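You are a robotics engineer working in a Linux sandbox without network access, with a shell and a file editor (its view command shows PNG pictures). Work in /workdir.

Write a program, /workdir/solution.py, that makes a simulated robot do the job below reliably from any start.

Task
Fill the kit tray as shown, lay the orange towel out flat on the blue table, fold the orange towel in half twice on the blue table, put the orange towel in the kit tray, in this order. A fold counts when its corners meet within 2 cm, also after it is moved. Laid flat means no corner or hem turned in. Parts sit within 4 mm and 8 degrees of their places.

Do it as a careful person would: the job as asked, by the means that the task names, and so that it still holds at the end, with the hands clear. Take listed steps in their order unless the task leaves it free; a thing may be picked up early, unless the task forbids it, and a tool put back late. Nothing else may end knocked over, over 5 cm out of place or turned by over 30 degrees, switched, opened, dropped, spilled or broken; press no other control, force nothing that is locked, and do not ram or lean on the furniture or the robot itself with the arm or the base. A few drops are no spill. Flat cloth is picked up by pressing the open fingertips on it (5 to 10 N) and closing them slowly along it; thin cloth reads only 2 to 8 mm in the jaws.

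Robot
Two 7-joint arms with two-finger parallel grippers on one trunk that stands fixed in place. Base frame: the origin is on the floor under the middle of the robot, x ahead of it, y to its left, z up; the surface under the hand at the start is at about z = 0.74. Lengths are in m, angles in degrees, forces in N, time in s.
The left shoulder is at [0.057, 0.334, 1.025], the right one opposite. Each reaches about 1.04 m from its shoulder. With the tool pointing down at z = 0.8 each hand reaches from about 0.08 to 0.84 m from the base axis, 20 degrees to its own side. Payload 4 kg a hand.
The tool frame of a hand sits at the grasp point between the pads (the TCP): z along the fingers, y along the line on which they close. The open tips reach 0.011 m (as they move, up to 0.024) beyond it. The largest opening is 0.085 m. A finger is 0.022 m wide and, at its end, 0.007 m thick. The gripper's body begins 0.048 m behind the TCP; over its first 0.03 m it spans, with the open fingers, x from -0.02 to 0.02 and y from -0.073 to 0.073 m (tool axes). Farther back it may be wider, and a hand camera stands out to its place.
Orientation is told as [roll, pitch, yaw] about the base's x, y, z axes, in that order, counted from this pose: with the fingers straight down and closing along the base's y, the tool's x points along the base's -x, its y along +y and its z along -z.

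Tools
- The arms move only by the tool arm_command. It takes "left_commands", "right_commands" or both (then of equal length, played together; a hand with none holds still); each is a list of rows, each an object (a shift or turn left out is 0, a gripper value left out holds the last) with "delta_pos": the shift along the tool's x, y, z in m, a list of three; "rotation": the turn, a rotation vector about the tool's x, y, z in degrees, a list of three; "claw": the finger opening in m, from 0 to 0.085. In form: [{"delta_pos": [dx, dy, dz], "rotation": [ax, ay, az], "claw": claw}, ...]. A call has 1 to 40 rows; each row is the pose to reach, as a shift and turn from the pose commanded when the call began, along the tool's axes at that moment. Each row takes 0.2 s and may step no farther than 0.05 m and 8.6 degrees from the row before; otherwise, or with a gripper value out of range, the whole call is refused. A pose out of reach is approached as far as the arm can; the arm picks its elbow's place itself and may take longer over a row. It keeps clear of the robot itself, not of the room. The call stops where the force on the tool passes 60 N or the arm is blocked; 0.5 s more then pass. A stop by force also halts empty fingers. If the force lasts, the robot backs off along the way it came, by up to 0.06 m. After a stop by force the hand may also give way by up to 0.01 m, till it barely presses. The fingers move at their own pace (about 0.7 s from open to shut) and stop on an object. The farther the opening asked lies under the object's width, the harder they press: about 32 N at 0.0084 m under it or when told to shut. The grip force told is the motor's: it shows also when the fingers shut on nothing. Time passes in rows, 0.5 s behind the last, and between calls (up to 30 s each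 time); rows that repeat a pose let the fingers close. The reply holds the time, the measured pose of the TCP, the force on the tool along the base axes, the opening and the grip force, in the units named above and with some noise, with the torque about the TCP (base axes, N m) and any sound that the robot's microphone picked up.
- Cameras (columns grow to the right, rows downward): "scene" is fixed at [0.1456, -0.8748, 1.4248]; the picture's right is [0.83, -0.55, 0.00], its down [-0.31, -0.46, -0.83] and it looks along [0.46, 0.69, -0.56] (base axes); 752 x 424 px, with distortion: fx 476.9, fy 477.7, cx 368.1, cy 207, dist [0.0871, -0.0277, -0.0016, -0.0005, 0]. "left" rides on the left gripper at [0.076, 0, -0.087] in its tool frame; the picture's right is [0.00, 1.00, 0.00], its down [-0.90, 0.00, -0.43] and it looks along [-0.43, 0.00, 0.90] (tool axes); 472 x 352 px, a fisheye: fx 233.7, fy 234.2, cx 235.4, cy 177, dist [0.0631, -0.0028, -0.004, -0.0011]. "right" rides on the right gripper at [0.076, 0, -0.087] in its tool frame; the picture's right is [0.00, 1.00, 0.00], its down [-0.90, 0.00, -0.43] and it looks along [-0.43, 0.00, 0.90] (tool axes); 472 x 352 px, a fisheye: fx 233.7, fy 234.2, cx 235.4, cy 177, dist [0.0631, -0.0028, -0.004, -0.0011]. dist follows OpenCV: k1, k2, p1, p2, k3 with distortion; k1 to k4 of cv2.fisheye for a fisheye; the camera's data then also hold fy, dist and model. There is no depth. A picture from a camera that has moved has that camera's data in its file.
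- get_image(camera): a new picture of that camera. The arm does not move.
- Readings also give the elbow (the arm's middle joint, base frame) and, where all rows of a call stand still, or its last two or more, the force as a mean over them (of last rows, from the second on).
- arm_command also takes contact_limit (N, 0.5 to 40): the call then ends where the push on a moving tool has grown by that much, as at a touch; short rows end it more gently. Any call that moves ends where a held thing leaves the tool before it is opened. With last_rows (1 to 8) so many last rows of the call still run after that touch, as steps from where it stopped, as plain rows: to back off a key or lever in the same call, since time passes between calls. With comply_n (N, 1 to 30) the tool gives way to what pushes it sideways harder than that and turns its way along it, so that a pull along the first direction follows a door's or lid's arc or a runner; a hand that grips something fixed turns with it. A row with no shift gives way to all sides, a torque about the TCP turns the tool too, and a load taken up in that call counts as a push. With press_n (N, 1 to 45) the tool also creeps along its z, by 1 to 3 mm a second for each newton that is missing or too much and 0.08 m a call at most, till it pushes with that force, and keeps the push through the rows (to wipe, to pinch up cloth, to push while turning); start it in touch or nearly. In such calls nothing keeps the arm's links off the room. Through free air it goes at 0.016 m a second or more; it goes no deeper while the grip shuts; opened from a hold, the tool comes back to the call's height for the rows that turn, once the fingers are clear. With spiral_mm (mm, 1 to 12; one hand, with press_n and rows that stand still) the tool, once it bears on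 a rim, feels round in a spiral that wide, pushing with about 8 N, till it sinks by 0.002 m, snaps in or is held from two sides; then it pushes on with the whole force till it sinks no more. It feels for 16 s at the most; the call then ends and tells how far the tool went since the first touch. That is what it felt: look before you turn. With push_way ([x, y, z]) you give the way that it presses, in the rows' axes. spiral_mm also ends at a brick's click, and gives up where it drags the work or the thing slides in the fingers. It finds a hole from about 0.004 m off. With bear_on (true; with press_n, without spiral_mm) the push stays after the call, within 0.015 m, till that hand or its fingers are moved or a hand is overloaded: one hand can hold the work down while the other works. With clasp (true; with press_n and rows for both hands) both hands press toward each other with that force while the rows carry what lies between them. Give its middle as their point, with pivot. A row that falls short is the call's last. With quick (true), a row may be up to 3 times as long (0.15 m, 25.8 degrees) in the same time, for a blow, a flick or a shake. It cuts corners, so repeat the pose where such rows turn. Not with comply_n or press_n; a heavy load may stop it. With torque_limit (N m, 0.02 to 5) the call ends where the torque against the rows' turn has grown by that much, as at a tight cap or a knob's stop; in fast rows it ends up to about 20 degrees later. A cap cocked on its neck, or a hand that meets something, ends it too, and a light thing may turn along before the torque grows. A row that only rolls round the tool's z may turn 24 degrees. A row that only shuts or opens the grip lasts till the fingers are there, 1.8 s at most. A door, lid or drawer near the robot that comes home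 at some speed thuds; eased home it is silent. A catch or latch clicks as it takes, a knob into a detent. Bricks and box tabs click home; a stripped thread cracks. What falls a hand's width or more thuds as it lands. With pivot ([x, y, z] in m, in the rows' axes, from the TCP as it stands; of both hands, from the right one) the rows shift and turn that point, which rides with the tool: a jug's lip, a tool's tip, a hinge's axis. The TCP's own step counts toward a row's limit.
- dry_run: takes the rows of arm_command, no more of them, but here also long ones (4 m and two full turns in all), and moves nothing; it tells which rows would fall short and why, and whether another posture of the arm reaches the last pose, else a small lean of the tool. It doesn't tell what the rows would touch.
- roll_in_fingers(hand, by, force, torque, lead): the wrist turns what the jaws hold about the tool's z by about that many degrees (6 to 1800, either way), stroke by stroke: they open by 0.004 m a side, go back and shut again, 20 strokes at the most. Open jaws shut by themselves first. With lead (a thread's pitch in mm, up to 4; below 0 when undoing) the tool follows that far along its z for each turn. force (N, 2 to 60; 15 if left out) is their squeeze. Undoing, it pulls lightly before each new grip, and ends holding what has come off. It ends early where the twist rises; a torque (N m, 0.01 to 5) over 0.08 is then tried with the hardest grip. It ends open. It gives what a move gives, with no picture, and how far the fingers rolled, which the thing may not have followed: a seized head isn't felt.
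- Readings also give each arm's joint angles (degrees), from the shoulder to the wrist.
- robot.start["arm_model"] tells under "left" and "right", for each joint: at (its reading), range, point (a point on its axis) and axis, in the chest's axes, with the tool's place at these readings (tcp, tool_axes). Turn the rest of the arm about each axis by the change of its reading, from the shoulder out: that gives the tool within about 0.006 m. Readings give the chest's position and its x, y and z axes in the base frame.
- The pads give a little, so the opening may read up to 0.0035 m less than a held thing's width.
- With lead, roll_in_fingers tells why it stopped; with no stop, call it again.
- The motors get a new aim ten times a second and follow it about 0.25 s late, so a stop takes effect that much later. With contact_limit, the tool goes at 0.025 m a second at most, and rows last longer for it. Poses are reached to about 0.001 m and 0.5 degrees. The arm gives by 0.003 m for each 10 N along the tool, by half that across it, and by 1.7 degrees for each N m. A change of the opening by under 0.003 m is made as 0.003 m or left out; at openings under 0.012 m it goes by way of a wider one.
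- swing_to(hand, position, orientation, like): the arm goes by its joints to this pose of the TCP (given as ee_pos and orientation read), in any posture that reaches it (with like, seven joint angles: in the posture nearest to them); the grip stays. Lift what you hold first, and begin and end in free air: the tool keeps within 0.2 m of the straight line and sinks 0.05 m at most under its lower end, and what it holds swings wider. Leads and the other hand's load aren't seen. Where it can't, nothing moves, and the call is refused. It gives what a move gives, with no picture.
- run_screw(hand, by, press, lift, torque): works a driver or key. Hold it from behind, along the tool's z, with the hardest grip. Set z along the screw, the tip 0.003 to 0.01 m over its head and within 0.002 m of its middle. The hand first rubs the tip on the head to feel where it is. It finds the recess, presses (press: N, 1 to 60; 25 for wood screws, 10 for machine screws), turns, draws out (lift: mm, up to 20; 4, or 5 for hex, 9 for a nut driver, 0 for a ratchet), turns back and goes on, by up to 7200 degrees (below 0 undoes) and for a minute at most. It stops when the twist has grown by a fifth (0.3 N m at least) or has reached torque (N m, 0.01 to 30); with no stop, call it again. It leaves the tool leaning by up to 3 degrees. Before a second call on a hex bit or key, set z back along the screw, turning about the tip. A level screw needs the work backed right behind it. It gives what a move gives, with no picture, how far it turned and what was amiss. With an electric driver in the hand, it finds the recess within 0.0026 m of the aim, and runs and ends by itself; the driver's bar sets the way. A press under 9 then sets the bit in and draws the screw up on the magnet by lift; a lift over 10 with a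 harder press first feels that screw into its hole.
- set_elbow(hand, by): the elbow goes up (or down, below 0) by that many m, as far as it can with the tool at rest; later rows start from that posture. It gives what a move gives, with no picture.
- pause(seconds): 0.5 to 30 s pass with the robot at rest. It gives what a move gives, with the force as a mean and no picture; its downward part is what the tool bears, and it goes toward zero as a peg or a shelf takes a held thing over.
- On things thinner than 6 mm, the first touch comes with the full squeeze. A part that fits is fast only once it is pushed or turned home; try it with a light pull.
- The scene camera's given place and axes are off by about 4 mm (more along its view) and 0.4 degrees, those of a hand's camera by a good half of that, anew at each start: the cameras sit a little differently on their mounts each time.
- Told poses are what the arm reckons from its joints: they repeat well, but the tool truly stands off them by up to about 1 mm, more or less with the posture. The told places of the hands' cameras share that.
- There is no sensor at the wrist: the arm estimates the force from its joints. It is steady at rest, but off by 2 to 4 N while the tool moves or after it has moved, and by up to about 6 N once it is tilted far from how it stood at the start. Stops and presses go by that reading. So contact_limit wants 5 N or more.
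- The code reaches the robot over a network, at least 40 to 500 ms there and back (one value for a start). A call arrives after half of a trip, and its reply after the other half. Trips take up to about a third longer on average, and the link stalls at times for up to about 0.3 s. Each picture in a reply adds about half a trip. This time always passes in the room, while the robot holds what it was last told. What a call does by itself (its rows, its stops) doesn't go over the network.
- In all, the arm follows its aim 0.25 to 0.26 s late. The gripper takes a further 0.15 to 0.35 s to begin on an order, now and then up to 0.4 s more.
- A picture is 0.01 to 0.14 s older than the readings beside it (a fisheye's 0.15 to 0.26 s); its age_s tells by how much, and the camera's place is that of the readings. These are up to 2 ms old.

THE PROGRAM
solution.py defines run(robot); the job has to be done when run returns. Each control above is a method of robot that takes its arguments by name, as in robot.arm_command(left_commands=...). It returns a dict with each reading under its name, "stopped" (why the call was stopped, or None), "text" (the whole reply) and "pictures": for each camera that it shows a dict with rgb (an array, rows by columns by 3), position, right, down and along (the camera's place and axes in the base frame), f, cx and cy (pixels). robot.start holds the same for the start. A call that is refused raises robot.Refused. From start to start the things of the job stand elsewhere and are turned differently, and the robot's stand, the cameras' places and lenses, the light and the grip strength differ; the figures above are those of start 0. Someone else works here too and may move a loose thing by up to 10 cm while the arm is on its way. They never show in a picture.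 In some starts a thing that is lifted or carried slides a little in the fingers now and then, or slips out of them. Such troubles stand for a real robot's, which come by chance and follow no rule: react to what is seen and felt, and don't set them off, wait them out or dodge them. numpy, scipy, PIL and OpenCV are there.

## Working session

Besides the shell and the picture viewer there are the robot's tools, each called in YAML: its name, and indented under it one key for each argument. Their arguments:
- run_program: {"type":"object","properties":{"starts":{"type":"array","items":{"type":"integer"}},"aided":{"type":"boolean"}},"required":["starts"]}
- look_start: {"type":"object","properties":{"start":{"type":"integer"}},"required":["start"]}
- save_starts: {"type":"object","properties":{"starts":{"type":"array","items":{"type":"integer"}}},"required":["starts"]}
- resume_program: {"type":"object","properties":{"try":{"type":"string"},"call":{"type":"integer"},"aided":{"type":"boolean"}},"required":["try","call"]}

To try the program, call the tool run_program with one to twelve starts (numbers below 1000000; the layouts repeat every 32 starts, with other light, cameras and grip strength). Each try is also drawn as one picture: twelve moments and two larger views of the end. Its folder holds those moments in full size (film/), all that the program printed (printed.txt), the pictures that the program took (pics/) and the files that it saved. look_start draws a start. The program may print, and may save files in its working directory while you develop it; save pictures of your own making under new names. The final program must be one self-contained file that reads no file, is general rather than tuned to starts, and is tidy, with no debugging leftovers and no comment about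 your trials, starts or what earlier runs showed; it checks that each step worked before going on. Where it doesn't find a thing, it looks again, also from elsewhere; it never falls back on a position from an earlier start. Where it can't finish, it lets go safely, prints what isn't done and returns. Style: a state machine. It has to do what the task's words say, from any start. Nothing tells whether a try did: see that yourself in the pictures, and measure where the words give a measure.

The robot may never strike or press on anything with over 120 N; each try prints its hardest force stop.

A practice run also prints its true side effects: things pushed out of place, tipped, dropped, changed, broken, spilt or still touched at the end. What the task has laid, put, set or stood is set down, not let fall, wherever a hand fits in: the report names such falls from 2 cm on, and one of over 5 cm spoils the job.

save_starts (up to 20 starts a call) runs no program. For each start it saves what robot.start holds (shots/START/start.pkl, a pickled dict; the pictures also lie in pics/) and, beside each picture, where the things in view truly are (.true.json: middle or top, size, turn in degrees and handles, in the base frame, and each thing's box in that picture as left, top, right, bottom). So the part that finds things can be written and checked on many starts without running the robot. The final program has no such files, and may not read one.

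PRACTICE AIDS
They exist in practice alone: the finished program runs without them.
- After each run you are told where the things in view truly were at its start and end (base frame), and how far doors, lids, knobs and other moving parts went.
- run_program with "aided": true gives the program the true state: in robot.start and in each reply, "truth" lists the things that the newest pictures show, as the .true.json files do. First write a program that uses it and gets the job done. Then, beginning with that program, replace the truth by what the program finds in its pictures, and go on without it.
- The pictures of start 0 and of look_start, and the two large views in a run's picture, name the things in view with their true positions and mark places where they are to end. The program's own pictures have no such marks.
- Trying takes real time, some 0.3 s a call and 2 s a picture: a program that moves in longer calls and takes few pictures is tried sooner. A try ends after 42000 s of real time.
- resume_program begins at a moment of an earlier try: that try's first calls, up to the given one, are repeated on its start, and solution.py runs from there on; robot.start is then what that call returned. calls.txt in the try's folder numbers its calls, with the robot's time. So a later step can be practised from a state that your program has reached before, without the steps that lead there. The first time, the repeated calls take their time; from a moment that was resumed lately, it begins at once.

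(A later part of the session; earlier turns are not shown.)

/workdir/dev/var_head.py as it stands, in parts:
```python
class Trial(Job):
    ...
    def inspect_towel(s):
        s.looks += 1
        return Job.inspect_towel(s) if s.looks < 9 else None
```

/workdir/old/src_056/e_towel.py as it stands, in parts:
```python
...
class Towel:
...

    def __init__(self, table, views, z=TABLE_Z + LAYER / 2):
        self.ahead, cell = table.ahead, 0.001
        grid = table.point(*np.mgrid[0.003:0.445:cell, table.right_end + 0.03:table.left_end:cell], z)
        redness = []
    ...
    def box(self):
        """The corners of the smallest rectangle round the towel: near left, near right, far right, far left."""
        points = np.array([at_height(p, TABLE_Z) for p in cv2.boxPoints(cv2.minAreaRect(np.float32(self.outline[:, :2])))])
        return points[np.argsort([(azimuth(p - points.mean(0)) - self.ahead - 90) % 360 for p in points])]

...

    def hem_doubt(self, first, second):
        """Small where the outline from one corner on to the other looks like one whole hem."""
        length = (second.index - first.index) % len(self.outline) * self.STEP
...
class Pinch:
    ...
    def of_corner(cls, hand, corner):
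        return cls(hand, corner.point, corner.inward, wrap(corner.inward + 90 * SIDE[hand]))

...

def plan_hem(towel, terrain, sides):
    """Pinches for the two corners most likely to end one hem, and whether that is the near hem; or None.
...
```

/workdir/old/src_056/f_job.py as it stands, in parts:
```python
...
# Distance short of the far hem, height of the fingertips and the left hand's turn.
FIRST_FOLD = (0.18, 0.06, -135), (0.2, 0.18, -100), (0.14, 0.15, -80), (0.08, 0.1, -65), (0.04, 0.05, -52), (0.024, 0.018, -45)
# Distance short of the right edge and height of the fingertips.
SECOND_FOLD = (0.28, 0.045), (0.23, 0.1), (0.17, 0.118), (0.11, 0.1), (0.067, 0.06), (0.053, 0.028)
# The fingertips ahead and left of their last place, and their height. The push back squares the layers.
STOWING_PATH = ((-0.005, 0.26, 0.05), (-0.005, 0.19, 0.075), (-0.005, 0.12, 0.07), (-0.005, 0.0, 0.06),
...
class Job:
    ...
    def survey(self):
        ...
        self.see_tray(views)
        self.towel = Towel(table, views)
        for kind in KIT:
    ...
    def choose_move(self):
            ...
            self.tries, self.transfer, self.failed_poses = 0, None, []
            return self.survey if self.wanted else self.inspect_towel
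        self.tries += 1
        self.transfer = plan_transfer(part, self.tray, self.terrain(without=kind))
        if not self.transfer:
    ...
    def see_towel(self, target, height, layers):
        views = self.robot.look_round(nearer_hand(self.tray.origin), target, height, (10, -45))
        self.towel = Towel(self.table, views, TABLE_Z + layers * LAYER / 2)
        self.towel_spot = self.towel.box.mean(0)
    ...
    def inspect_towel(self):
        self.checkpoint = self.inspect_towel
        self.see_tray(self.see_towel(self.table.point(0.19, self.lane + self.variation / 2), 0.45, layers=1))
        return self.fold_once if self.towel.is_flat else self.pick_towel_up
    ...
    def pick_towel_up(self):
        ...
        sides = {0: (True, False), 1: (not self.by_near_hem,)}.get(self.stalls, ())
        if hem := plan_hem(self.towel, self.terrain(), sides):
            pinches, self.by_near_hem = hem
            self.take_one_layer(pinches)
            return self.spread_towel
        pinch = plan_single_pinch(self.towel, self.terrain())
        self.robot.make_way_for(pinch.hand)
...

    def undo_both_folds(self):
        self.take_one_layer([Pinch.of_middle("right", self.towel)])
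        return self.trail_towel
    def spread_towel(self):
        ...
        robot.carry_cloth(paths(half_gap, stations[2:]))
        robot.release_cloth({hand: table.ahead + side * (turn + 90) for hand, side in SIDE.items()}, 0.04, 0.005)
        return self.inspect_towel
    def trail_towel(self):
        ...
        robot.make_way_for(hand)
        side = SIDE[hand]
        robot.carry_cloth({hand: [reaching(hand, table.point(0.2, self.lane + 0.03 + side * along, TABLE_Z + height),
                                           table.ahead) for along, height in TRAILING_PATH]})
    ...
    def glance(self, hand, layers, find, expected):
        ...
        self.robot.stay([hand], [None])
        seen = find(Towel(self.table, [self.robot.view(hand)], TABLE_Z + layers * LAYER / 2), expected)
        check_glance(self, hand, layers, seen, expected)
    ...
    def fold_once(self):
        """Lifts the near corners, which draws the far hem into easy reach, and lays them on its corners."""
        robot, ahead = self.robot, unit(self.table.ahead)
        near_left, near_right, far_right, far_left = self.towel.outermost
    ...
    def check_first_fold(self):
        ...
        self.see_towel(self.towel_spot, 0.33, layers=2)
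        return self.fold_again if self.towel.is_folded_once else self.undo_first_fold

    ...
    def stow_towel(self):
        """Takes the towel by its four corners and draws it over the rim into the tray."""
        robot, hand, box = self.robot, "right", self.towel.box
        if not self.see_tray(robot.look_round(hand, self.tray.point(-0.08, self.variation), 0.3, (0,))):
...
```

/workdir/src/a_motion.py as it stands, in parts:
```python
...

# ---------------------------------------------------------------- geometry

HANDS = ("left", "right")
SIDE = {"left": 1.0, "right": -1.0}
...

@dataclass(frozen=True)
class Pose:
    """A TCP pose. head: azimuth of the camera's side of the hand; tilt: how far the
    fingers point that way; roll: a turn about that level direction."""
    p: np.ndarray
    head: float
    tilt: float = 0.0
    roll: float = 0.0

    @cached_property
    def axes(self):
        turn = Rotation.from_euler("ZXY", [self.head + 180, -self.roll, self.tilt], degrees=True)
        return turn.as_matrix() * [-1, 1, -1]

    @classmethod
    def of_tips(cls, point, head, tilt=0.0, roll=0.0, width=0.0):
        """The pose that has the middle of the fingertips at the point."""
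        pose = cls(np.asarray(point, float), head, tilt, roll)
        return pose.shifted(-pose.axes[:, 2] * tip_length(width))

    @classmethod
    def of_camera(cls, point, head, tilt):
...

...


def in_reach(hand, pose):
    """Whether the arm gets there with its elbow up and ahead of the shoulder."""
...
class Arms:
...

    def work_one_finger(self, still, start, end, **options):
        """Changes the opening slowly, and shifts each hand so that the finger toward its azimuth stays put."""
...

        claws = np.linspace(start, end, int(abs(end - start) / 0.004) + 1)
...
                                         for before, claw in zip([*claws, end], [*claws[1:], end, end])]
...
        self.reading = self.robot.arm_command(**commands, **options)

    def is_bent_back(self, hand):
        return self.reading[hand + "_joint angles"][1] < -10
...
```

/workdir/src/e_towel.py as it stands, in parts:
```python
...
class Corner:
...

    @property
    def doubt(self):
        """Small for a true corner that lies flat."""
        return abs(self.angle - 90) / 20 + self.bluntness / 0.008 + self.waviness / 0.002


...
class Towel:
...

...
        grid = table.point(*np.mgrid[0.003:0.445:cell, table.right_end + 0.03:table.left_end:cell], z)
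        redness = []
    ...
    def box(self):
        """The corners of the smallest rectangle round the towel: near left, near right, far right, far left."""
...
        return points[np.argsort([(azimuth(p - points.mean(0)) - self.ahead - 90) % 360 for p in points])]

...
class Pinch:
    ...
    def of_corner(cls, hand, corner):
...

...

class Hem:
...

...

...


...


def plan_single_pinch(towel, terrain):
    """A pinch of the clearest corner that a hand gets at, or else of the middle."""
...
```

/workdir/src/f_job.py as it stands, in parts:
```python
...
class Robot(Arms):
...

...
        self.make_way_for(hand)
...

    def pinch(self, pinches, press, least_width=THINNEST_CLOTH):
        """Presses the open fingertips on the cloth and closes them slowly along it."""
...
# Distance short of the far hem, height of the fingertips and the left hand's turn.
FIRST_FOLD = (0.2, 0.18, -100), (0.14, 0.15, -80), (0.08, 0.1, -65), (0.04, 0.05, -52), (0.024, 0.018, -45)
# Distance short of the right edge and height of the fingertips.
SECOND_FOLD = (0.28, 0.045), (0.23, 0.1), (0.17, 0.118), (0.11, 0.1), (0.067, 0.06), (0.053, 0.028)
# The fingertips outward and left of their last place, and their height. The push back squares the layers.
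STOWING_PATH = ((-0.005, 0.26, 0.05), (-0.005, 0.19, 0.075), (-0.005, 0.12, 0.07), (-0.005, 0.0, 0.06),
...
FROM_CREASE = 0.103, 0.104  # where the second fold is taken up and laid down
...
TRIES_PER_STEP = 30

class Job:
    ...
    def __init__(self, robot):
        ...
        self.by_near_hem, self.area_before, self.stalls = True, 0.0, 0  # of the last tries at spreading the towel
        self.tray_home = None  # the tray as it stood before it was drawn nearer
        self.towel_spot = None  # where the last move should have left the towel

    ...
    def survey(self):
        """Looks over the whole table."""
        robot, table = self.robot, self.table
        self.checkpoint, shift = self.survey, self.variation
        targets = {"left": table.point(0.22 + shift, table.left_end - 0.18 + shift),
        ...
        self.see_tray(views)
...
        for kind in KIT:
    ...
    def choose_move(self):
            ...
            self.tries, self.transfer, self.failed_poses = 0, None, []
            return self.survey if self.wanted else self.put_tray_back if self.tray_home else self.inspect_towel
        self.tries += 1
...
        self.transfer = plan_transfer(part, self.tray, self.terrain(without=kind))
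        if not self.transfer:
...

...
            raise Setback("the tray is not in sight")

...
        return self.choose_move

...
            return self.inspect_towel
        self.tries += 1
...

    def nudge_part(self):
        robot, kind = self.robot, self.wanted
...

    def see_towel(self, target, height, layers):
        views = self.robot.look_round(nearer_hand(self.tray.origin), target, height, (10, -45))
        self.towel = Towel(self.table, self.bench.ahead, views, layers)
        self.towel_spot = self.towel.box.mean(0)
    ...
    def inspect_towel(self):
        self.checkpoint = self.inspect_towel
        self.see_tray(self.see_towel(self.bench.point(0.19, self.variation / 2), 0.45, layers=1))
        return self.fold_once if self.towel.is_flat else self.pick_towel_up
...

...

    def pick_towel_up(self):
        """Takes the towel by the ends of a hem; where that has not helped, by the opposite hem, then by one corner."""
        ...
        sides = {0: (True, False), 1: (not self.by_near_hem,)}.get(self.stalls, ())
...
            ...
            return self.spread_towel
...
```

View /workdir/view/a.png

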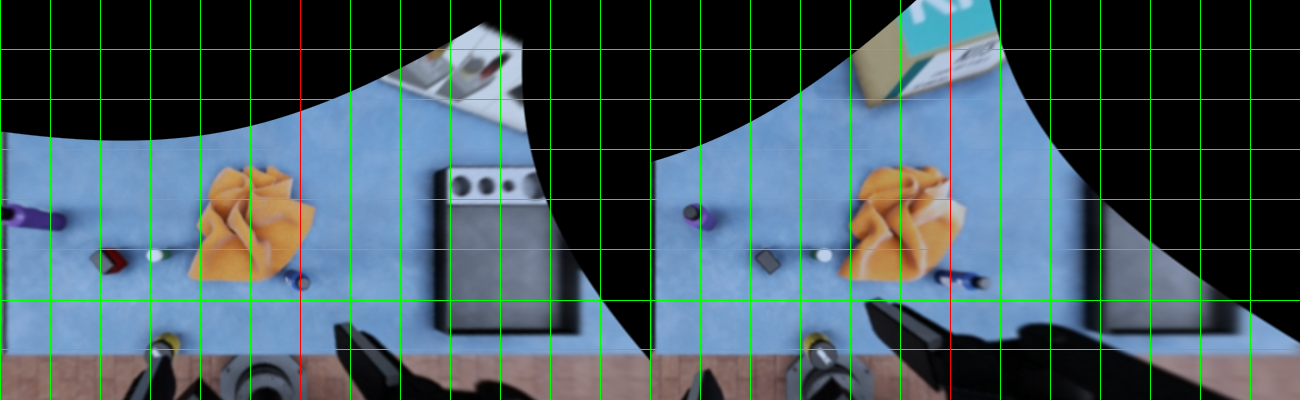

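```bash
cd /workdir
cat > /tmp/e.py <<'E'
exec(open('dev/ed.py').read())
# motion
sub('a_motion.py','''def in_reach(hand, pose):''','''def half_turn(hand, point, head):
    """180 where the wrist can't well take that head at the point, so that the fingers swap places; else 0."""
    return 180 * (abs(wrist_turn(hand, Pose(point, head))) > 130)


def in_reach(hand, pose):''')
between('a_motion.py','    def work_one_finger','    def is_bent_back','''    def work_one_finger(self, still, start, end, **options):
        """Changes the opening slowly, and shifts each hand so that the finger toward its azimuth stays put."""
        def shift(hand, wider):
            axes = self.pose(hand).axes
            return (max(wider, 0) * abs(axes[2, 1]) * UP - wider * unit(still[hand])) / 2 @ axes

        claws = np.linspace(start, end, int(abs(end - start) / 0.004) + 1)
        commands = {hand + "_commands": [{"claw": float(claw), "delta_pos": shift(hand, before - start).tolist()}
                                         for before, claw in zip([*claws, end], [*claws[1:], end, end])]
                    for hand in still}
        self.reading = self.robot.arm_command(**commands, **options)

''')
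# towel
sub('e_towel.py','''    def __init__(self, table, views, z=TABLE_Z + LAYER / 2):
        self.ahead, cell = table.ahead, 0.001
''','''    def __init__(self, table, ahead, views, layers):
        self.ahead, cell, z = ahead, 0.001, TABLE_Z + layers * LAYER / 2
''')
between('e_towel.py','''
    def hem_doubt''','''

# ------''','')
sub('e_towel.py','''        points = np.array([at_height(p, TABLE_Z) for p in cv2.boxPoints(cv2.minAreaRect(np.float32(self.outline[:, :2])))])
''','''        rectangle = cv2.minAreaRect(np.float32(self.outline[:, :2]))
        points = np.array([at_height(p, TABLE_Z) for p in cv2.boxPoints(rectangle)])
''')
sub('e_towel.py','''@dataclass(frozen=True)
class Pinch:''','''@dataclass(frozen=True)
class Bench(Frame):
    """The strip of the table on which the towel is laid and folded, with a hand on either side."""
    is_sideways: bool = False

    @classmethod
    def beside(cls, tray, table):
        """It runs across the table; where the right arm is too short for that, along it toward the tray."""
        tray_at = table.coordinates(tray.origin)[1]
        across = cls(table.point(0.0, max(0.0, tray_at + 0.44)), table.ahead)
        if flat_distance(across.point(table.FREE_DEPTH, -TOWEL_SIDE / 2), SHOULDER["right"]) < 1.0:
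            return across
        return cls(table.point(0.21, tray_at + 0.585), table.ahead - 90, is_sideways=True)

    def half_turn(self, hand, turn):
        """Whether a hand works the other way round here; turn is that of the left hand, mirrored for the right."""
        return half_turn(hand, self.point(0.2, SIDE[hand] * TOWEL_SIDE / 2), self.ahead + SIDE[hand] * turn)


@dataclass(frozen=True)
class Pinch:''')
sub('e_towel.py','''        return cls(hand, corner.point, corner.inward, wrap(corner.inward + 90 * SIDE[hand]))''',
'''        head = corner.inward + 90 * SIDE[hand]
        return cls(hand, corner.point, corner.inward, wrap(head + half_turn(hand, corner.point, head)))''')
between('e_towel.py','def plan_hem','def plan_single_pinch','''class Hem:
    """The towel's outline from one corner on to another."""

    def __init__(self, towel, first, second):
        length = (second.index - first.index) % len(towel.outline) * towel.STEP
        self.span = flat_distance(first.point, second.point)
        self.doubt = (first.doubt + second.doubt + min(abs(length - TOWEL_SIDE + 0.005) / 0.02, 4)
                      + max(0.0, self.span - TOWEL_SIDE - 0.01) / 0.02)
        self.turn = wrap(azimuth(second.point - first.point) + 90 - towel.ahead)  # 0 for a straight near hem
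        self.is_near = abs(self.turn) < 90
        self.last = second
        ends = (first, second) if self.is_near else (second, first)
        self.pinches = [Pinch.of_corner(*choice) for choice in zip(HANDS, ends)]

    def is_handy(self, terrain):
        return abs(wrap(self.turn, 180)) < 50 and all(pinch.is_possible(terrain) for pinch in self.pinches)


def find_hems(towel, sides):
    """What looks like whole hems, the likeliest first. sides tells which will do: True near ones, False far ones."""
    hems = [Hem(towel, *ends) for ends in itertools.permutations(towel.corners, 2)]
    hems = [hem for hem in hems if hem.is_near in sides and hem.doubt < 9 and hem.span > 0.22]
    log("HEM", sorted((round(float(h.doubt + 2 * (not h.is_near)), 1), bool(h.is_near)) for h in hems)[:3])
    return sorted(hems, key=lambda hem: hem.doubt + 2 * (abs(hem.turn) > 50))


''')
# job
sub('f_job.py','''    def pinch(self, pinches''','''    def slide(self, start, end, turn, press):
        """Presses the open fingertips on a light thing, and takes it along over the table."""
        hand = nearer_hand(start)
        head = azimuth(start - SHOULDER[hand]) - turn / 2
        self.make_way_for(hand)
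        self.travel({hand: reaching(hand, start + 0.04 * UP, head)}, claw=0.08)
        self.lower_until_touch(hand, 0.06, step=0.005)
        here = self.pose(hand)
        there = replace(here.shifted(end - start), head=here.head + turn)
        self.follow({hand: [here, there]}, step=0.006, press_n=press, push_way=(-UP @ here.axes).tolist())
        self.move({hand: [within_reach(hand, self.pose(hand).raised_to(TRAVEL_Z))]}, step=0.025)

    def pinch(self, pinches''')
sub('f_job.py','''FIRST_FOLD = (0.18, 0.06, -135), (0.2''','''FIRST_FOLD = (0.2''')
sub('f_job.py','TRIES_PER_STEP = 30','FARTHEST_POCKET = 0.85\nTRIES_PER_STEP = 30')
sub('f_job.py','''        self.towel_spot = None ''','''        self.tray_home = None  # where the bed's middle was before the tray was drawn nearer
        self.towel_spot = None ''')
sub('f_job.py','self.towel = Towel(table, views)','self.towel = Towel(table, table.ahead, views, layers=1)')
sub('f_job.py','''self.survey if self.wanted else self.inspect_towel
        self.tries += 1
''','''self.survey if self.wanted else self.put_tray_back if self.tray_home else self.inspect_towel
        self.tries += 1
        pockets = [self.tray.pocket(kind) for kind in KIT]
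        if max(flat_distance(pocket, SHOULDER[nearer_hand(pocket)]) for pocket in pockets) > FARTHEST_POCKET:
            return self.draw_tray_nearer
''')
sub('f_job.py',"# where the bed's middle was before the tray was drawn nearer","# the tray as it stood before it was drawn nearer")
sub('f_job.py','''    def nudge_part(self):''','''    def look_at_tray(self):
        target = self.tray.point(-0.08, self.variation)
        if not self.see_tray(self.robot.look_round(nearer_hand(self.tray.origin), target, 0.3, (0,))):
            raise Setback("the tray is not in sight")

    def draw_tray_nearer(self):
        self.tray_home = self.tray_home or self.tray
        start = self.tray.bed_middle
        self.robot.slide(start, start + 0.08 * unit(azimuth(SHOULDER[nearer_hand(start)] - start)), 0, press=14)
        self.look_at_tray()
        return self.choose_move

    def put_tray_back(self):
        self.checkpoint = self.put_tray_back
        self.look_at_tray()
        if flat_distance(self.tray.bed_middle, self.tray_home.bed_middle) < 0.012:
            return self.inspect_towel
        self.tries += 1
        turn = wrap(self.tray_home.ahead - self.tray.ahead)
        self.robot.slide(self.tray.bed_middle, self.tray_home.bed_middle, turn, press=18)
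        return self.put_tray_back

    def nudge_part(self):''')
between('f_job.py','''    @property
    def lane''','''    def see_towel''','''    @property
    def bench(self):
        return Bench.beside(self.tray, self.table)

''')
sub('f_job.py','Towel(self.table, views, TABLE_Z + layers * LAYER / 2)','Towel(self.table, self.bench.ahead, views, layers)')
sub('f_job.py','Towel(self.table, [self.robot.view(hand)], TABLE_Z + layers * LAYER / 2)','Towel(self.table, self.bench.ahead, [self.robot.view(hand)], layers)')
sub('f_job.py','self.table.point(0.19, self.lane + self.variation / 2)','self.bench.point(0.19, self.variation / 2)')
sub('f_job.py','''        if hem := plan_hem(self.towel, self.terrain(), sides):
            pinches, self.by_near_hem = hem
            self.take_one_layer(pinches)
            return self.spread_towel
        pinch = plan_single_pinch(self.towel, self.terrain())''','''        hems, terrain = find_hems(self.towel, sides), self.terrain()
        if self.bench.is_sideways and hems and not (hems[0].is_near and hems[0].is_handy(terrain)):
            self.turn_to_the_front(hems[0])
            hems = find_hems(self.towel, (True,))
        if hem := next((hem for hem in hems if hem.is_handy(terrain)), None):
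            self.by_near_hem = hem.is_near
            self.take_one_layer(hem.pinches)
            return self.spread_towel
        pinch = plan_single_pinch(self.towel, terrain)''')
sub('f_job.py','''    def pick_towel_up(self):''','''    def turn_to_the_front(self, hem):
        """Slides the towel round till this hem is the near one, the only one that a sideways bench allows."""
        bench, middle = self.bench, self.towel.outline.mean(0)
        turn = wrap(hem.turn + wrap(hem.last.inward - 45 - bench.ahead - hem.turn) / 2)
        own = Frame(middle, bench.ahead + turn)
        depth, across = own.coordinates(self.towel.outline)[0].max(), own.coordinates(hem.last.point)[1]
        self.robot.slide(middle, bench.point(0.39 - depth, -0.17 - across, middle[2]), -turn, press=5)
        self.see_towel(bench.point(0.19, 0.0), 0.45, layers=1)

    def pick_towel_up(self):''')
between('f_job.py','''        robot, table = self.robot, self.table
        stations, turn''','''        half_gap = flat''','''        robot, bench = self.robot, self.bench
        stations, turn = (LAYING_BACK, 45) if self.by_near_hem else (LAYING_FORTH, -45)

        def paths(half_gap, stations):
            return {hand: [reaching(hand, bench.point(depth, side * half_gap, TABLE_Z + height),
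                                    bench.ahead + side * turn + bench.half_turn(hand, turn))
                           for depth, height in stations] for hand, side in SIDE.items()}

        robot.carry_cloth(paths(0.125, stations[:2]))
        robot.follow({hand: [robot.pose(hand).shifted(0.022 * side * unit(bench.ahead + 90))]
                      for hand, side in SIDE.items()}, step=0.002, contact_limit=5)
''')
sub('f_job.py','{hand: table.ahead + side * (turn + 90) for','{hand: bench.ahead + side * (turn + 90) for')
sub('f_job.py','''        side = SIDE[hand]
        robot.carry_cloth({hand: [reaching(hand, table.point(0.2, self.lane + 0.03 + side''','''        side, lane = SIDE[hand], max(0.0, table.coordinates(self.tray.origin)[1] + 0.44) + 0.03
        robot.carry_cloth({hand: [reaching(hand, table.point(0.2, lane + side''')
between('f_job.py','''        robot, ahead = self.robot, unit(self.table.ahead)''','''        return self.check_first_fold

''','''        robot, bench = self.robot, self.bench
        near_left, near_right, far_right, far_left = self.towel.outermost
        swap = {hand: bench.half_turn(hand, -90) for hand in HANDS}
        robot.pinch([Pinch(hand, corner.point, corner.inward, wrap(corner.inward - 90 * SIDE[hand] + swap[hand]))
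                     for hand, corner in zip(HANDS, (near_left, near_right))], press=7)

        def paths(left, right, stations):
            hem = Frame((left + right) / 2, azimuth(left - right) - 90).nudged(*FOLD_SKEW)
            return {hand: [reaching(hand, hem.point(-short, side * HALF_HAND_GAP, TABLE_Z + height),
                                    hem.ahead + side * turn + swap[hand]) for short, height, turn in stations]
                    for hand, side in SIDE.items()}

        drawn = 0.08 if bench.is_sideways else 0.155
        ends = [corner.point - drawn * unit(bench.ahead) for corner in (far_left, far_right)]
        robot.carry_cloth(paths(*ends, [(0.335 - drawn, 0.06, -135), *FIRST_FOLD[:-2]]))
        ends = [self.glance(hand, 1, Towel.corner_near, end) for hand, end in zip(HANDS, ends)]
        robot.carry_cloth(paths(*ends, FIRST_FOLD[-2:]), step=0.02)
        outward = {hand: robot.pose(hand).head + 90 * side + swap[hand] for hand, side in SIDE.items()}
        robot.release_cloth(outward, 0.05, 0.007)
        self.towel_spot = np.mean(ends, axis=0) - TOWEL_SIDE / 4 * unit(bench.ahead)
''')
sub('f_job.py','''        return self.fold_again if self.towel.is_folded_once else self.undo_first_fold''','''        if self.towel.is_folded_once:
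            return self.fold_again
        return self.shake_out if self.bench.is_sideways else self.undo_first_fold''')
sub('f_job.py','undo_both_folds','shake_out',0)
sub('f_job.py','''        self.take_one_layer([Pinch.of_middle("right", self.towel)])''','''        self.take_one_layer([Pinch.of_middle(nearer_hand(self.tray.origin), self.towel)])''')
between('f_job.py','''        robot, hand, box = self.robot, "right"''','''        robot.carry_cloth({hand: [reaching(hand, tips + 0.02''','''        self.look_at_tray()
        robot, hand = self.robot, nearer_hand(self.tray.origin)
        box, corner, bed = self.towel.box, self.towel.outermost[2].point, Frame(self.tray.bed_middle, self.tray.ahead)
        packet = Frame(box.mean(0), self.table.ahead + wrap(azimuth(box[0] - box[1]) - self.table.ahead, 90))
        far = np.sign(packet.coordinates(corner)[0])
        head = packet.ahead + far * 45
        pinch = Pinch(hand, corner, head + 90, head, opening=0.082, gap=0.004, slope=8)
        robot.pinch([pinch], press=12, least_width=0.008)
        tips, head = robot.pose(hand).tips(), bed.ahead + far * STOWING_TURN
        x, y = packet.coordinates(tips)
        path = [reaching(hand, bed.point(x + far * out, y + left, TABLE_Z + height), head)
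                for out, left, height in STOWING_PATH]
''')
sub('f_job.py','# The fingertips ahead and left of their last place, and their height.','# The fingertips outward and left of their last place, and their height.')
E
python3 /tmp/e.py && (cat dev/layouts.py dev/var_head.py; echo "VARIANTS = [{}]") > src/z_trial.py && sed -i 's/s.looks < 9/s.looks < 5/' src/z_trial.py && sh build.sh && grep -n "self.lane\|plan_hem\|hem_doubt" solution.py; sed -i "s/STATE (trail|undo|nudge)/STATE (trail|undo|nudge|shake|draw|put_tray)/" dev/dg.py; grep -n -B3 -A6 "def is_folded_twice" src/e_towel.py
```

```text
120-        return self.is_rectangle((0.335, 0.165), (0.375, 0.186))
121-
122-    @property
123:    def is_folded_twice(self):
124-        return self.is_rectangle(0.165, 0.202)
125-
126-
127-# ---------------------------------------------------------------- planning the towel's moves
128-
129-@dataclass(frozen=True)
```

```bash
cd /workdir && sed -i 's/job.table.ahead, job.lane)/job.table.ahead, job.table.coordinates(job.bench.point(.2, 0))[1])/' src/z_debug.py && sh build.sh && cat > /tmp/o.py <<'E'
exec(open('dev/off.py').read())
log=print
Pose.__repr__ = lambda s: '<%.3f %.3f %.3f h%.0f t%.0f r%.0f>' % (*s.p, s.head, s.tilt, s.roll)
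tb=Table(unit(45)*.52,45,-.72,.59); tray=Tray(tb.point(.332,-.395),45); b=Bench.beside(tray,tb); print(b)
v=View(cam.load('runs/056_start130/pics/030_left.png'),Pose(np.array([0,0,3.]),0),.05); v.labels=classify(v.rgb)
tw=Towel(tb,b.ahead,[v],1); ter=Terrain(tb,tray,[seated(k,tray) for k in KIT],[],[])
h=find_hems(tw,(True,False))[0]; print(h.turn,h.last.inward-45,h.is_handy(ter))
middle=tw.outline.mean(0); turn = wrap(h.turn + wrap(h.last.inward - 45 - b.ahead - h.turn) / 2)
own=Frame(middle,b.ahead+turn); d,a=own.coordinates(tw.outline)[0].max(),own.coordinates(h.last.point)[1]
end=b.point(.39-d,-.17-a); print(turn,tb.coordinates(middle),tb.coordinates(end))
t2=copy.copy(tw); t2.__dict__.pop('corners'); t2.outline=Frame(end,b.ahead).point(*own.coordinates(tw.outline))
h=find_hems(t2,(True,))[0]; print(h.turn,h.is_handy(ter),[p.pose for p in h.pinches],tb.coordinates(t2.outline)[0].min())
for hand,side in SIDE.items():
    ps=[reaching(hand,b.point(d,side*.145,TABLE_Z+z),b.ahead+side*45+b.half_turn(hand,45)) for d,z in LAYING_BACK]
    print(hand,[(round(p.tilt),round(p.roll),bool(in_reach(hand,p))) for p in ps], b.half_turn(hand,45), b.half_turn(hand,-90))
E
python3 /tmp/o.py
```

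```text
Bench(origin=array([0.3818, 0.6505, 0.74  ]), ahead=-45, is_sideways=True)
HEM [(6.5, False), (7.6, True)]
117.88146501860285 113.52391617791164 False
138.20269059825728 (np.float64(0.25795038569433043), np.float64(0.10274610897022174)) (np.float64(0.15296303176467707), np.float64(-0.08985116065525264))
HEM [(4.5, True)]
-20.321225579654595 True [<0.652 0.498 0.763 h-59 t0 r-3>, <0.421 0.388 0.766 h110 t30 r-3>] 0.027558273088125283
left [(16, 0, True), (24, 0, True), (20, 0, True), (8, 0, True), (0, 0, True), (12, 0, True), (24, 0, True), (24, 0, True), (24, 0, True), (20, 0, True), (8, 0, True), (0, 0, True), (0, 0, True), (0, 0, True)] 0 180
right [(30, -18, True), (25, -21, True), (21, -17, True), (32, 0, True), (30, -12, True), (34, -16, True), (25, -21, True), (25, -21, True), (25, -21, True), (21, -17, True), (32, 0, True), (28, 0, True), (32, 0, True), (32, 0, True)] 180 0
```

run_program:
  starts: [162,194,226,258]
  aided: true

```text
start 162: the program ran to its end; ended at 737 s after 323 calls; force stops 0; side effects: none; picture: runs/057_start162/film.png
truly, at the start (base frame, m): gloss bottle middle [0.215, 0.9, 0.798], turned 161.0 degrees; rain repellent bottle middle [0.469, 0.489, 0.783], turned -78.0 degrees; scent vial middle [0.322, 0.7, 0.773], turned 36.0 degrees; wax pot middle [0.195, 0.57, 0.764], turned -96.0 degrees; applicator block middle [0.245, 0.761, 0.766], turned 176.0 degrees; orange towel middle [0.495, 0.636, 0.76], its own corners [[0.462, 0.721, 0.743], [0.599, 0.671, 0.746], [0.599, 0.555, 0.743], [0.325, 0.639, 0.743]], 34% lying open; blue table top [0.675, 0.59, 0.74], turned -45.0 degrees; kit tray top [0.771, 0.212, 0.744], turned -45.0 degrees
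truly, at the end (base frame, m): gloss bottle middle [0.775, 0.405, 0.806], turned 111.0 degrees; rain repellent bottle middle [0.814, 0.377, 0.791], turned -113.0 degrees; scent vial middle [0.847, 0.354, 0.781], turned 31.0 degrees; wax pot middle [0.889, 0.324, 0.772], turned -86.0 degrees; applicator block middle [0.934, 0.291, 0.774], turned 145.0 degrees; orange towel middle [0.293, 0.744, 0.764], its own corners [[0.23, 0.779, 0.745], [0.386, 0.745, 0.746], [0.281, 0.72, 0.806], [0.275, 0.766, 0.759]], 20% lying open; blue table top [0.675, 0.59, 0.74], turned -45.0 degrees; kit tray top [0.763, 0.22, 0.744], turned -35.0 degrees
Setback in inspect_towel: the left hand cannot look there
Setback in trail_towel: a move ended early (out of reach)
Setback in trail_towel: a move ended early (out of reach)
Setback in trail_towel: a move ended early (out of reach)
Setback in trail_towel: a move ended early (out of reach)
Setback in trail_towel: a move ended early (out of reach)
Setback in trail_towel: a move ended early (out of reach)
Setback in trail_towel: a move ended early (out of reach)
Setback in trail_towel: a move ended early (out of reach)
Setback in trail_towel: a move ended early (out of reach)
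Setback in trail_towel: a move ended early (out of reach)
Setback in trail_towel: a move ended early (out of reach)
Setback in trail_towel: a move ended early (out of reach)
Setback in trail_towel: a move ended early (out of reach)
Setback in trail_towel: a move ended early (out of reach)
Setback in trail_towel: a move ended early (out of reach)
Setback in trail_towel: a move ended early (out of reach)
Setback in trail_towel: a move ended early (out of reach)
Setback in trail_towel: a move ended early (out of reach)
Setback in trail_towel: a move ended early (out of reach)
Setback in trail_towel: a move ended early (out of reach)
Setback in trail_towel: a move ended early (out of reach)
Setback in trail_towel: a move ended early (out of reach)
Setback in trail_towel: a move ended early (out of reach)
Setback in trail_towel: a move ended early (out of reach)
Setback in trail_towel: a move ended early (out of reach)
Setback in trail_towel: a move ended early (out of reach)
Setback in trail_towel: a move ended early (out of reach)
Not done: lay the towel out flat; fold the towel twice; put the towel into the tray.

start 194: the program ran to its end; ended at 715 s after 311 calls; force stops 0; side effects: none; picture: runs/057_start194/film.png
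truly, at the start (base frame, m): gloss bottle middle [0.215, 0.9, 0.798], turned 161.0 degrees; rain repellent bottle middle [0.469, 0.489, 0.783], turned -78.0 degrees; scent vial middle [0.322, 0.701, 0.773], turned 36.0 degrees; wax pot middle [0.195, 0.57, 0.764], turned -96.0 degrees; applicator block middle [0.245, 0.761, 0.766], turned 176.0 degrees; orange towel middle [0.495, 0.636, 0.76], its own corners [[0.462, 0.721, 0.743], [0.599, 0.671, 0.746], [0.599, 0.555, 0.743], [0.325, 0.64, 0.743]], 34% lying open; blue table top [0.674, 0.59, 0.74], turned -45.0 degrees; kit tray top [0.771, 0.212, 0.744], turned -45.0 degrees
truly, at the end (base frame, m): gloss bottle middle [0.782, 0.396, 0.806], turned 107.0 degrees; rain repellent bottle middle [0.819, 0.367, 0.791], turned -130.0 degrees; scent vial middle [0.853, 0.342, 0.781], turned 28.0 degrees; wax pot middle [0.894, 0.31, 0.772], turned -89.0 degrees; applicator block middle [0.937, 0.276, 0.774], turned 143.0 degrees; orange towel middle [0.52, 0.504, 0.754], its own corners [[0.425, 0.563, 0.743], [0.521, 0.434, 0.748], [0.473, 0.487, 0.754], [0.459, 0.716, 0.759]], 35% lying open; blue table top [0.674, 0.59, 0.74], turned -45.0 degrees; kit tray top [0.763, 0.213, 0.744], turned -37.0 degrees; kit tray middle [0.784, 0.241, 0.756], turned -37.0 degrees; leaflet middle [1.048, 0.496, 0.873], turned -65.0 degrees
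Setback in put_tray_back: a move ended early (stopped in row 3 (left hand): the held thing left the tool; the commanded pose is now the measured one)
Setback in put_tray_back: the tray is not in sight
Setback in inspect_towel: the left hand cannot look there
Setback in spread_towel: a move ended early (out of reach)

start 226: the program ran to its end; ended at 677 s after 304 calls; force stops 0; side effects: none; picture: runs/057_start226/film.png
truly, at the start (base frame, m): gloss bottle middle [0.215, 0.9, 0.798], turned 161.0 degrees; rain repellent bottle middle [0.469, 0.489, 0.783], turned -78.0 degrees; scent vial middle [0.322, 0.7, 0.773], turned 36.0 degrees; wax pot middle [0.195, 0.57, 0.764], turned -96.0 degrees; applicator block middle [0.245, 0.761, 0.766], turned 176.0 degrees; orange towel middle [0.495, 0.636, 0.76], its own corners [[0.462, 0.721, 0.743], [0.599, 0.671, 0.746], [0.599, 0.555, 0.743], [0.325, 0.639, 0.743]], 34% lying open; blue table top [0.675, 0.59, 0.74], turned -45.0 degrees; kit tray top [0.771, 0.212, 0.744], turned -45.0 degrees
truly, at the end (base frame, m): gloss bottle middle [0.772, 0.4, 0.806], turned 111.0 degrees; rain repellent bottle middle [0.813, 0.373, 0.791], turned -112.0 degrees; scent vial middle [0.845, 0.349, 0.781], turned 31.0 degrees; wax pot middle [0.89, 0.321, 0.772], turned -85.0 degrees; applicator block middle [0.936, 0.289, 0.774], turned 146.0 degrees; orange towel middle [0.292, 0.729, 0.761], its own corners [[0.24, 0.708, 0.756], [0.3, 0.702, 0.743], [0.153, 0.722, 0.743], [0.254, 0.777, 0.766]], 22% lying open; blue table top [0.675, 0.59, 0.74], turned -45.0 degrees; kit tray top [0.765, 0.215, 0.744], turned -34.0 degrees
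Setback in draw_tray_nearer: a move ended early (stopped in row 3 (left hand): the held thing left the tool; the commanded pose is now the measured one)
Setback in put_tray_back: a move ended early (stopped in row 3 (left hand): the held thing left the tool; the commanded pose is now the measured one)
Setback in trail_towel: a move ended early (out of reach)
Setback in trail_towel: a move ended early (out of reach)
Setback in trail_towel: a move ended early (out of reach)
Setback in trail_towel: a move ended early (out of reach)
Setback in trail_towel: a move ended early (out of reach)
Setback in trail_towel: a move ended early (out of reach)
Setback in trail_towel: a move ended early (out of reach)
Setback in trail_towel: a move ended early (out of reach)
Setback in trail_towel: a move ended early (out of reach)
Setback in trail_towel: a move ended early (out of reach)
Setback in trail_towel: a move ended early (out of reach)
Setback in trail_towel: a move ended early (out of reach)
Setback in trail_towel: a move ended early (out of reach)
Setback in trail_towel: a move ended early (out of reach)
Setback in trail_towel: a move ended early (out of reach)
Setback in trail_towel: a move ended early (out of reach)
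Setback in trail_towel: a move ended early (out of reach)
Setback in trail_towel: a move ended early (out of reach)
Setback in trail_towel: a move ended early (out of reach)
Setback in trail_towel: a move ended early (out of reach)
Setback in trail_towel: a move ended early (out of reach)
Setback in trail_towel: a move ended early (out of reach)
Setback in trail_towel: a move ended early (out of reach)
Setback in trail_towel: a move ended early (out of reach)
Setback in trail_towel: a move ended early (out of reach)
Setback in trail_towel: a move ended early (out of reach)
Setback in trail_towel: a move ended early (out of reach)
Setback in trail_towel: a move ended early (out of reach)
Not done: lay the towel out flat; fold the towel twice; put the towel into the tray.

start 258: the program ran to its end; ended at 703 s after 319 calls; force stops 0; side effects: none; picture: runs/057_start258/film.png
truly, at the start (base frame, m): gloss bottle middle [0.215, 0.9, 0.798], turned 161.0 degrees; rain repellent bottle middle [0.469, 0.489, 0.783], turned -78.0 degrees; scent vial middle [0.322, 0.701, 0.773], turned 36.0 degrees; wax pot middle [0.195, 0.57, 0.764], turned -96.0 degrees; applicator block middle [0.245, 0.761, 0.766], turned 176.0 degrees; orange towel middle [0.495, 0.636, 0.76], its own corners [[0.462, 0.721, 0.743], [0.599, 0.671, 0.746], [0.599, 0.555, 0.743], [0.325, 0.64, 0.743]], 34% lying open; blue table top [0.674, 0.59, 0.74], turned -45.0 degrees; kit tray top [0.771, 0.212, 0.744], turned -45.0 degrees
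truly, at the end (base frame, m): gloss bottle middle [0.786, 0.4, 0.806], turned 109.0 degrees; rain repellent bottle middle [0.823, 0.372, 0.791], turned -9.0 degrees; scent vial middle [0.855, 0.347, 0.781], turned 28.0 degrees; wax pot middle [0.897, 0.315, 0.772], turned -73.0 degrees; applicator block middle [0.941, 0.28, 0.774], turned 143.0 degrees; orange towel middle [0.455, 0.507, 0.751], its own corners [[0.643, 0.42, 0.743], [0.456, 0.53, 0.743], [0.255, 0.607, 0.743], [0.34, 0.569, 0.764]], 39% lying open; blue table top [0.674, 0.59, 0.74], turned -45.0 degrees; kit tray top [0.767, 0.216, 0.744], turned -37.0 degrees
Setback in draw_tray_nearer: a move ended early (stopped in row 3 (left hand): the held thing left the tool; the commanded pose is now the measured one)
Setback in choose_move: a move ended early (out of reach)
Setback in pick_part: the rain repellent bottle has moved
Setback in survey: the left hand cannot look there
Setback in inspect_towel: the left hand cannot look there
Setback in inspect_towel: the left hand cannot look there
```

```bash
cd /workdir && python3 dev/dg.py "057_*"
```

```text
057_start162 !V0 draw_t put_tr put_tr !the left hand cannot look there
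 0: 0.34 t75 6.5F,7.7N
 1: 0.40 t51 1.3N,5.9N,6.5N g40/43 >36/43
 2: 0.79 t31 5.1F,6.2N,7.4N
 3: 0.70 t44 1.7N,5.1N,5.3N g23 trail_ !a move ended early (out of reach) trail_ !a move ended early (out of reach) trail_ !a move ended early (out of reach) trail_ !a move ended early (out of reach) trail_ !a move ended early (out of reach) trail_ !a move ended early (out of reach) trail_ !a move ended early (out of reach) trail_ !a move ended early (out of reach) trail_ !a move ended early (out of reach) trail_ !a move ended early (out of reach) trail_ !a move ended early (out of reach) trail_ !a move ended early (out of reach) trail_ !a move ended early (out of reach) trail_ !a move ended early (out of reach) trail_ !a move ended early (out of reach) trail_ !a move ended early (out of reach) trail_ !a move ended early (out of reach) trail_ !a move ended early (out of reach) trail_ !a move ended early (out of reach) trail_ !a move ended early (out of reach) trail_ !a move ended early (out of reach) trail_ !a move ended early (out of reach) trail_ !a move ended early (out of reach) trail_ !a move ended early (out of reach) trail_ !a move ended early (out of reach) trail_ !a move ended early (out of reach) trail_ !a move ended early (out of reach)
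057_start194 !V0 draw_t put_tr !a move ended early (stopped in row 3 (left hand): th put_tr !the tray is not in sight put_tr
 0: 0.34 t75 5.9F,7.2N
 1: 0.42 t53 5.4N,8.1N,8.4N g44 trail_ !the left hand cannot look there
 2: 0.68 t30 6.0N,6.9N,7.2F
 3: 0.64 t35 5.9N,6.0N,6.5N g29 trail_
 4: 0.52 t29 6.3F,7.0N,7.1N
 5: 0.47 t27 4.0N,4.8N,7.2N g76/51 g72 !a move ended early (out of reach) trail_
057_start226 !V0 draw_t !a move ended early (stopped in row 3 (left hand): th put_tr !a move ended early (stopped in row 3 (left hand): th put_tr
 0: 0.33 t75 6.2F,7.3N
 1: 0.37 t53 1.7N,6.0N,6.9N g43 trail_ !a move ended early (out of reach) trail_ !a move ended early (out of reach) trail_ !a move ended early (out of reach) trail_ !a move ended early (out of reach) trail_ !a move ended early (out of reach) trail_ !a move ended early (out of reach) trail_ !a move ended early (out of reach) trail_ !a move ended early (out of reach) trail_ !a move ended early (out of reach) trail_ !a move ended early (out of reach) trail_ !a move ended early (out of reach) trail_ !a move ended early (out of reach) trail_ !a move ended early (out of reach) trail_ !a move ended early (out of reach) trail_ !a move ended early (out of reach) trail_ !a move ended early (out of reach) trail_ !a move ended early (out of reach) trail_ !a move ended early (out of reach) trail_ !a move ended early (out of reach) trail_ !a move ended early (out of reach) trail_ !a move ended early (out of reach) trail_ !a move ended early (out of reach) trail_ !a move ended early (out of reach) trail_ !a move ended early (out of reach) trail_ !a move ended early (out of reach) trail_ !a move ended early (out of reach) trail_ !a move ended early (out of reach) trail_ !a move ended early (out of reach)
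057_start258 !V0 draw_t !a move ended early (stopped in row 3 (left hand): th !a move ended early (out of reach) !the rain repellent bottle has moved !the left hand cannot look there put_tr put_tr !the left hand cannot look there
 0: 0.32 t75 6.3F,7.1N
 1: 0.35 t55 1.6N,6.9N,7.7N g40 trail_
 2: 0.39 t42 5.0N,7.6N,8.0F
 3: 0.41 t37 8.1N g64 g48 trail_ !the left hand cannot look there
```

```bash
cd /workdir && f() { sed 's/ F \[\([^]]*\)\]/ F\1/' | cut -c1-${1:-150}; }; awk '/STATE draw_tray/,/STATE choose_move/' runs/057_start162/log.txt | f; awk '/STATE put_tray_back/,/STATE inspect/' runs/057_start162/log.txt | grep -v "pic " | f; n=$(grep -n "STATE trail" runs/057_start226/log.txt | head -1 | cut -d: -f1); sed -n "$((n-3)),$((n+9))p" runs/057_start226/log.txt | f 330; rm -f view/a.png; python3 dev/tv.py 057_start162:1,2,3 057_start194:1 057_start226:1 057_start258:1,2 057_start194:2,3,4
```

```text
STATE draw_tray_nearer
   #32 76.5 l [0.7644, 0.2133, 0.8039] [-0.2, 4.2, 170.3] F0.9, -0.7, 1.2 w 0.0805 0.0 q [17, 68, 26, 38, -25, 73, 9]  
   #33 79.5 l [0.7645, 0.2134, 0.7573] [-0.1, 4.2, 170.3] F-2.0, -1.0, 1.7 w 0.0805 1.0 q [16, 71, 25, 40, -25, 69, 10] {'contact_limit': 7} ["stopped
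   #34 83.2 l [0.6929, 0.2267, 0.7572] [-0.3, 5.0, 170.4] F6.2, -0.1, 13.3 w 0.0796 6.0 q [20, 59, 23, 68, -25, 52, 16] {'press_n': 14} 
   #35 86.0 l [0.687, 0.227, 0.8961] [-0.4, 4.2, 170.2] F-1.1, 0.0, -0.7 w 0.0805 0.0 q [20, 50, 25, 61, -20, 69, 12]  
   #36 88.0 l [0.7711, 0.2419, 0.9323] [0.4, 21.9, 173.1] F-0.4, -0.2, -0.6 w 0.0851 0.0 q [18, 47, 25, 63, -25, 52, 14]  
   #37 88.8 l [0.771, 0.2422, 0.9318] [0.3, 21.9, 173.1] F-0.4, -0.1, -0.9 w 0.0851 0.0 q [18, 47, 25, 63, -25, 52, 15]  
   #38 pic left
TRAY share 0.12 [ 0.4 -0.9] -0.3
STATE choose_move
STATE put_tray_back
   #200 444.5 l [0.6936, 0.2856, 0.9394] [0.1, 12.1, 175.4] F-0.1, -0.3, -0.3 w 0.0851 0.1 q [30, 48, 56, 70, -45, 69, 28]  
   #201 445.4 l [0.6938, 0.2853, 0.9391] [0.1, 12.1, 175.4] F-0.4, -0.7, -0.1 w 0.0851 0.1 q [30, 48, 56, 70, -45, 69, 28]  
TRAY share 0.58 [-0.5 -0.6] 0.1
   #203 448.1 l [0.6942, 0.2276, 0.8041] [-0.4, 0.2, 168.3] F-0.2, -0.6, 1.6 w 0.0799 0.3 q [28, 64, 50, 58, -45, 74, 26]  
   #204 451.4 l [0.6929, 0.227, 0.7568] [0.0, 0.1, 168.1] F-0.1, -1.3, 1.5 w 0.0799 0.1 q [28, 68, 47, 60, -46, 69, 27] {'contact_limit': 7} ["stopped
   #205 454.9 l [0.7681, 0.2137, 0.7563] [-0.3, 0.4, 173.2] F-5.4, 0.3, 16.1 w 0.0796 7.6 q [18, 78, 47, 27, -46, 83, 8] {'press_n': 18} 
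   #206 457.0 l [0.7645, 0.2143, 0.8965] [-0.2, 8.0, 172.9] F-1.4, -1.2, -1.2 w 0.0808 0.0 q [23, 63, 49, 40, -44, 81, 13]  
STATE put_tray_back
   #207 458.9 l [0.7319, 0.2434, 0.9403] [-0.2, 12.3, 172.5] F0.7, -0.1, -0.2 w 0.0851 0.0 q [27, 52, 50, 58, -42, 72, 22]  
   #208 459.8 l [0.7321, 0.2437, 0.9394] [-0.2, 12.2, 172.5] F0.7, -0.1, -0.3 w 0.0851 0.1 q [27, 52, 50, 58, -42, 73, 22]  
TRAY share 0.24 [ 0.4 -0.6] -0.2
STATE inspect_towel
   #242 529.0 l [0.5836, 0.5532, 0.7664] [2.8, 0.0, 157.2] F-0.5, 0.7, 6.3 w 0.0043 18.6 q [-27, 54, -4, 76, 2, 53, 45] {'press_n': 7} 
GRIP [0.0043]
   #243 530.2 l [0.5811, 0.5512, 0.842] [3.2, -0.2, 157.2] F-0.5, -2.2, 0.0 w 0.0043 18.4 q [-27, 47, -5, 73, 2, 62, 45]  
STATE trail_towel
   #244 531.2 l [0.5804, 0.5504, 0.8913] [-0.3, -0.1, 157.3] F-0.5, -0.9, -1.4 w 0.0043 17.5 q [-25, 42, -4, 74, 3, 64, 44]  
   #245 536.4 l [0.2478, 0.7517, 1.2426] [0.0, 0.5, -134.7] F-0.7, -1.3, 0.3 w 0.0043 17.8 q [-64, 25, 5, 37, -3, 118, 22]  ['left hand out of reach, approached as far as the arm can: row 20 (row 20: joint 6 at its end (1 is at the shoulder); short by 0.006 m and 1.0 degrees)']
SETBACK a move ended early (out of reach)
STATE recover
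STATE trail_towel
   #246 537.6 l [0.245, 0.7494, 1.292] [-0.1, 8.8, -134.4] F-0.9, -0.3, 0.4 w 0.0043 18.0 q [-74, 23, -13, 32, 3, 117, 18]  
   #247 540.9 l [0.2581, 0.7414, 1.2397] [-0.2, -0.2, -135.0] F1.3, -0.1, -0.3 w 0.0043 18.2 q [-65, 25, -1, 38, 1, 117, 19]  ['left hand out of reach, approached as far as the arm can: row 12 (row 12: joint 6 at its end (1 is at the shoulder); short by 0.021 m and 0.0 degrees)']
SETBACK a move ended early (out of reach)
STATE recover
```

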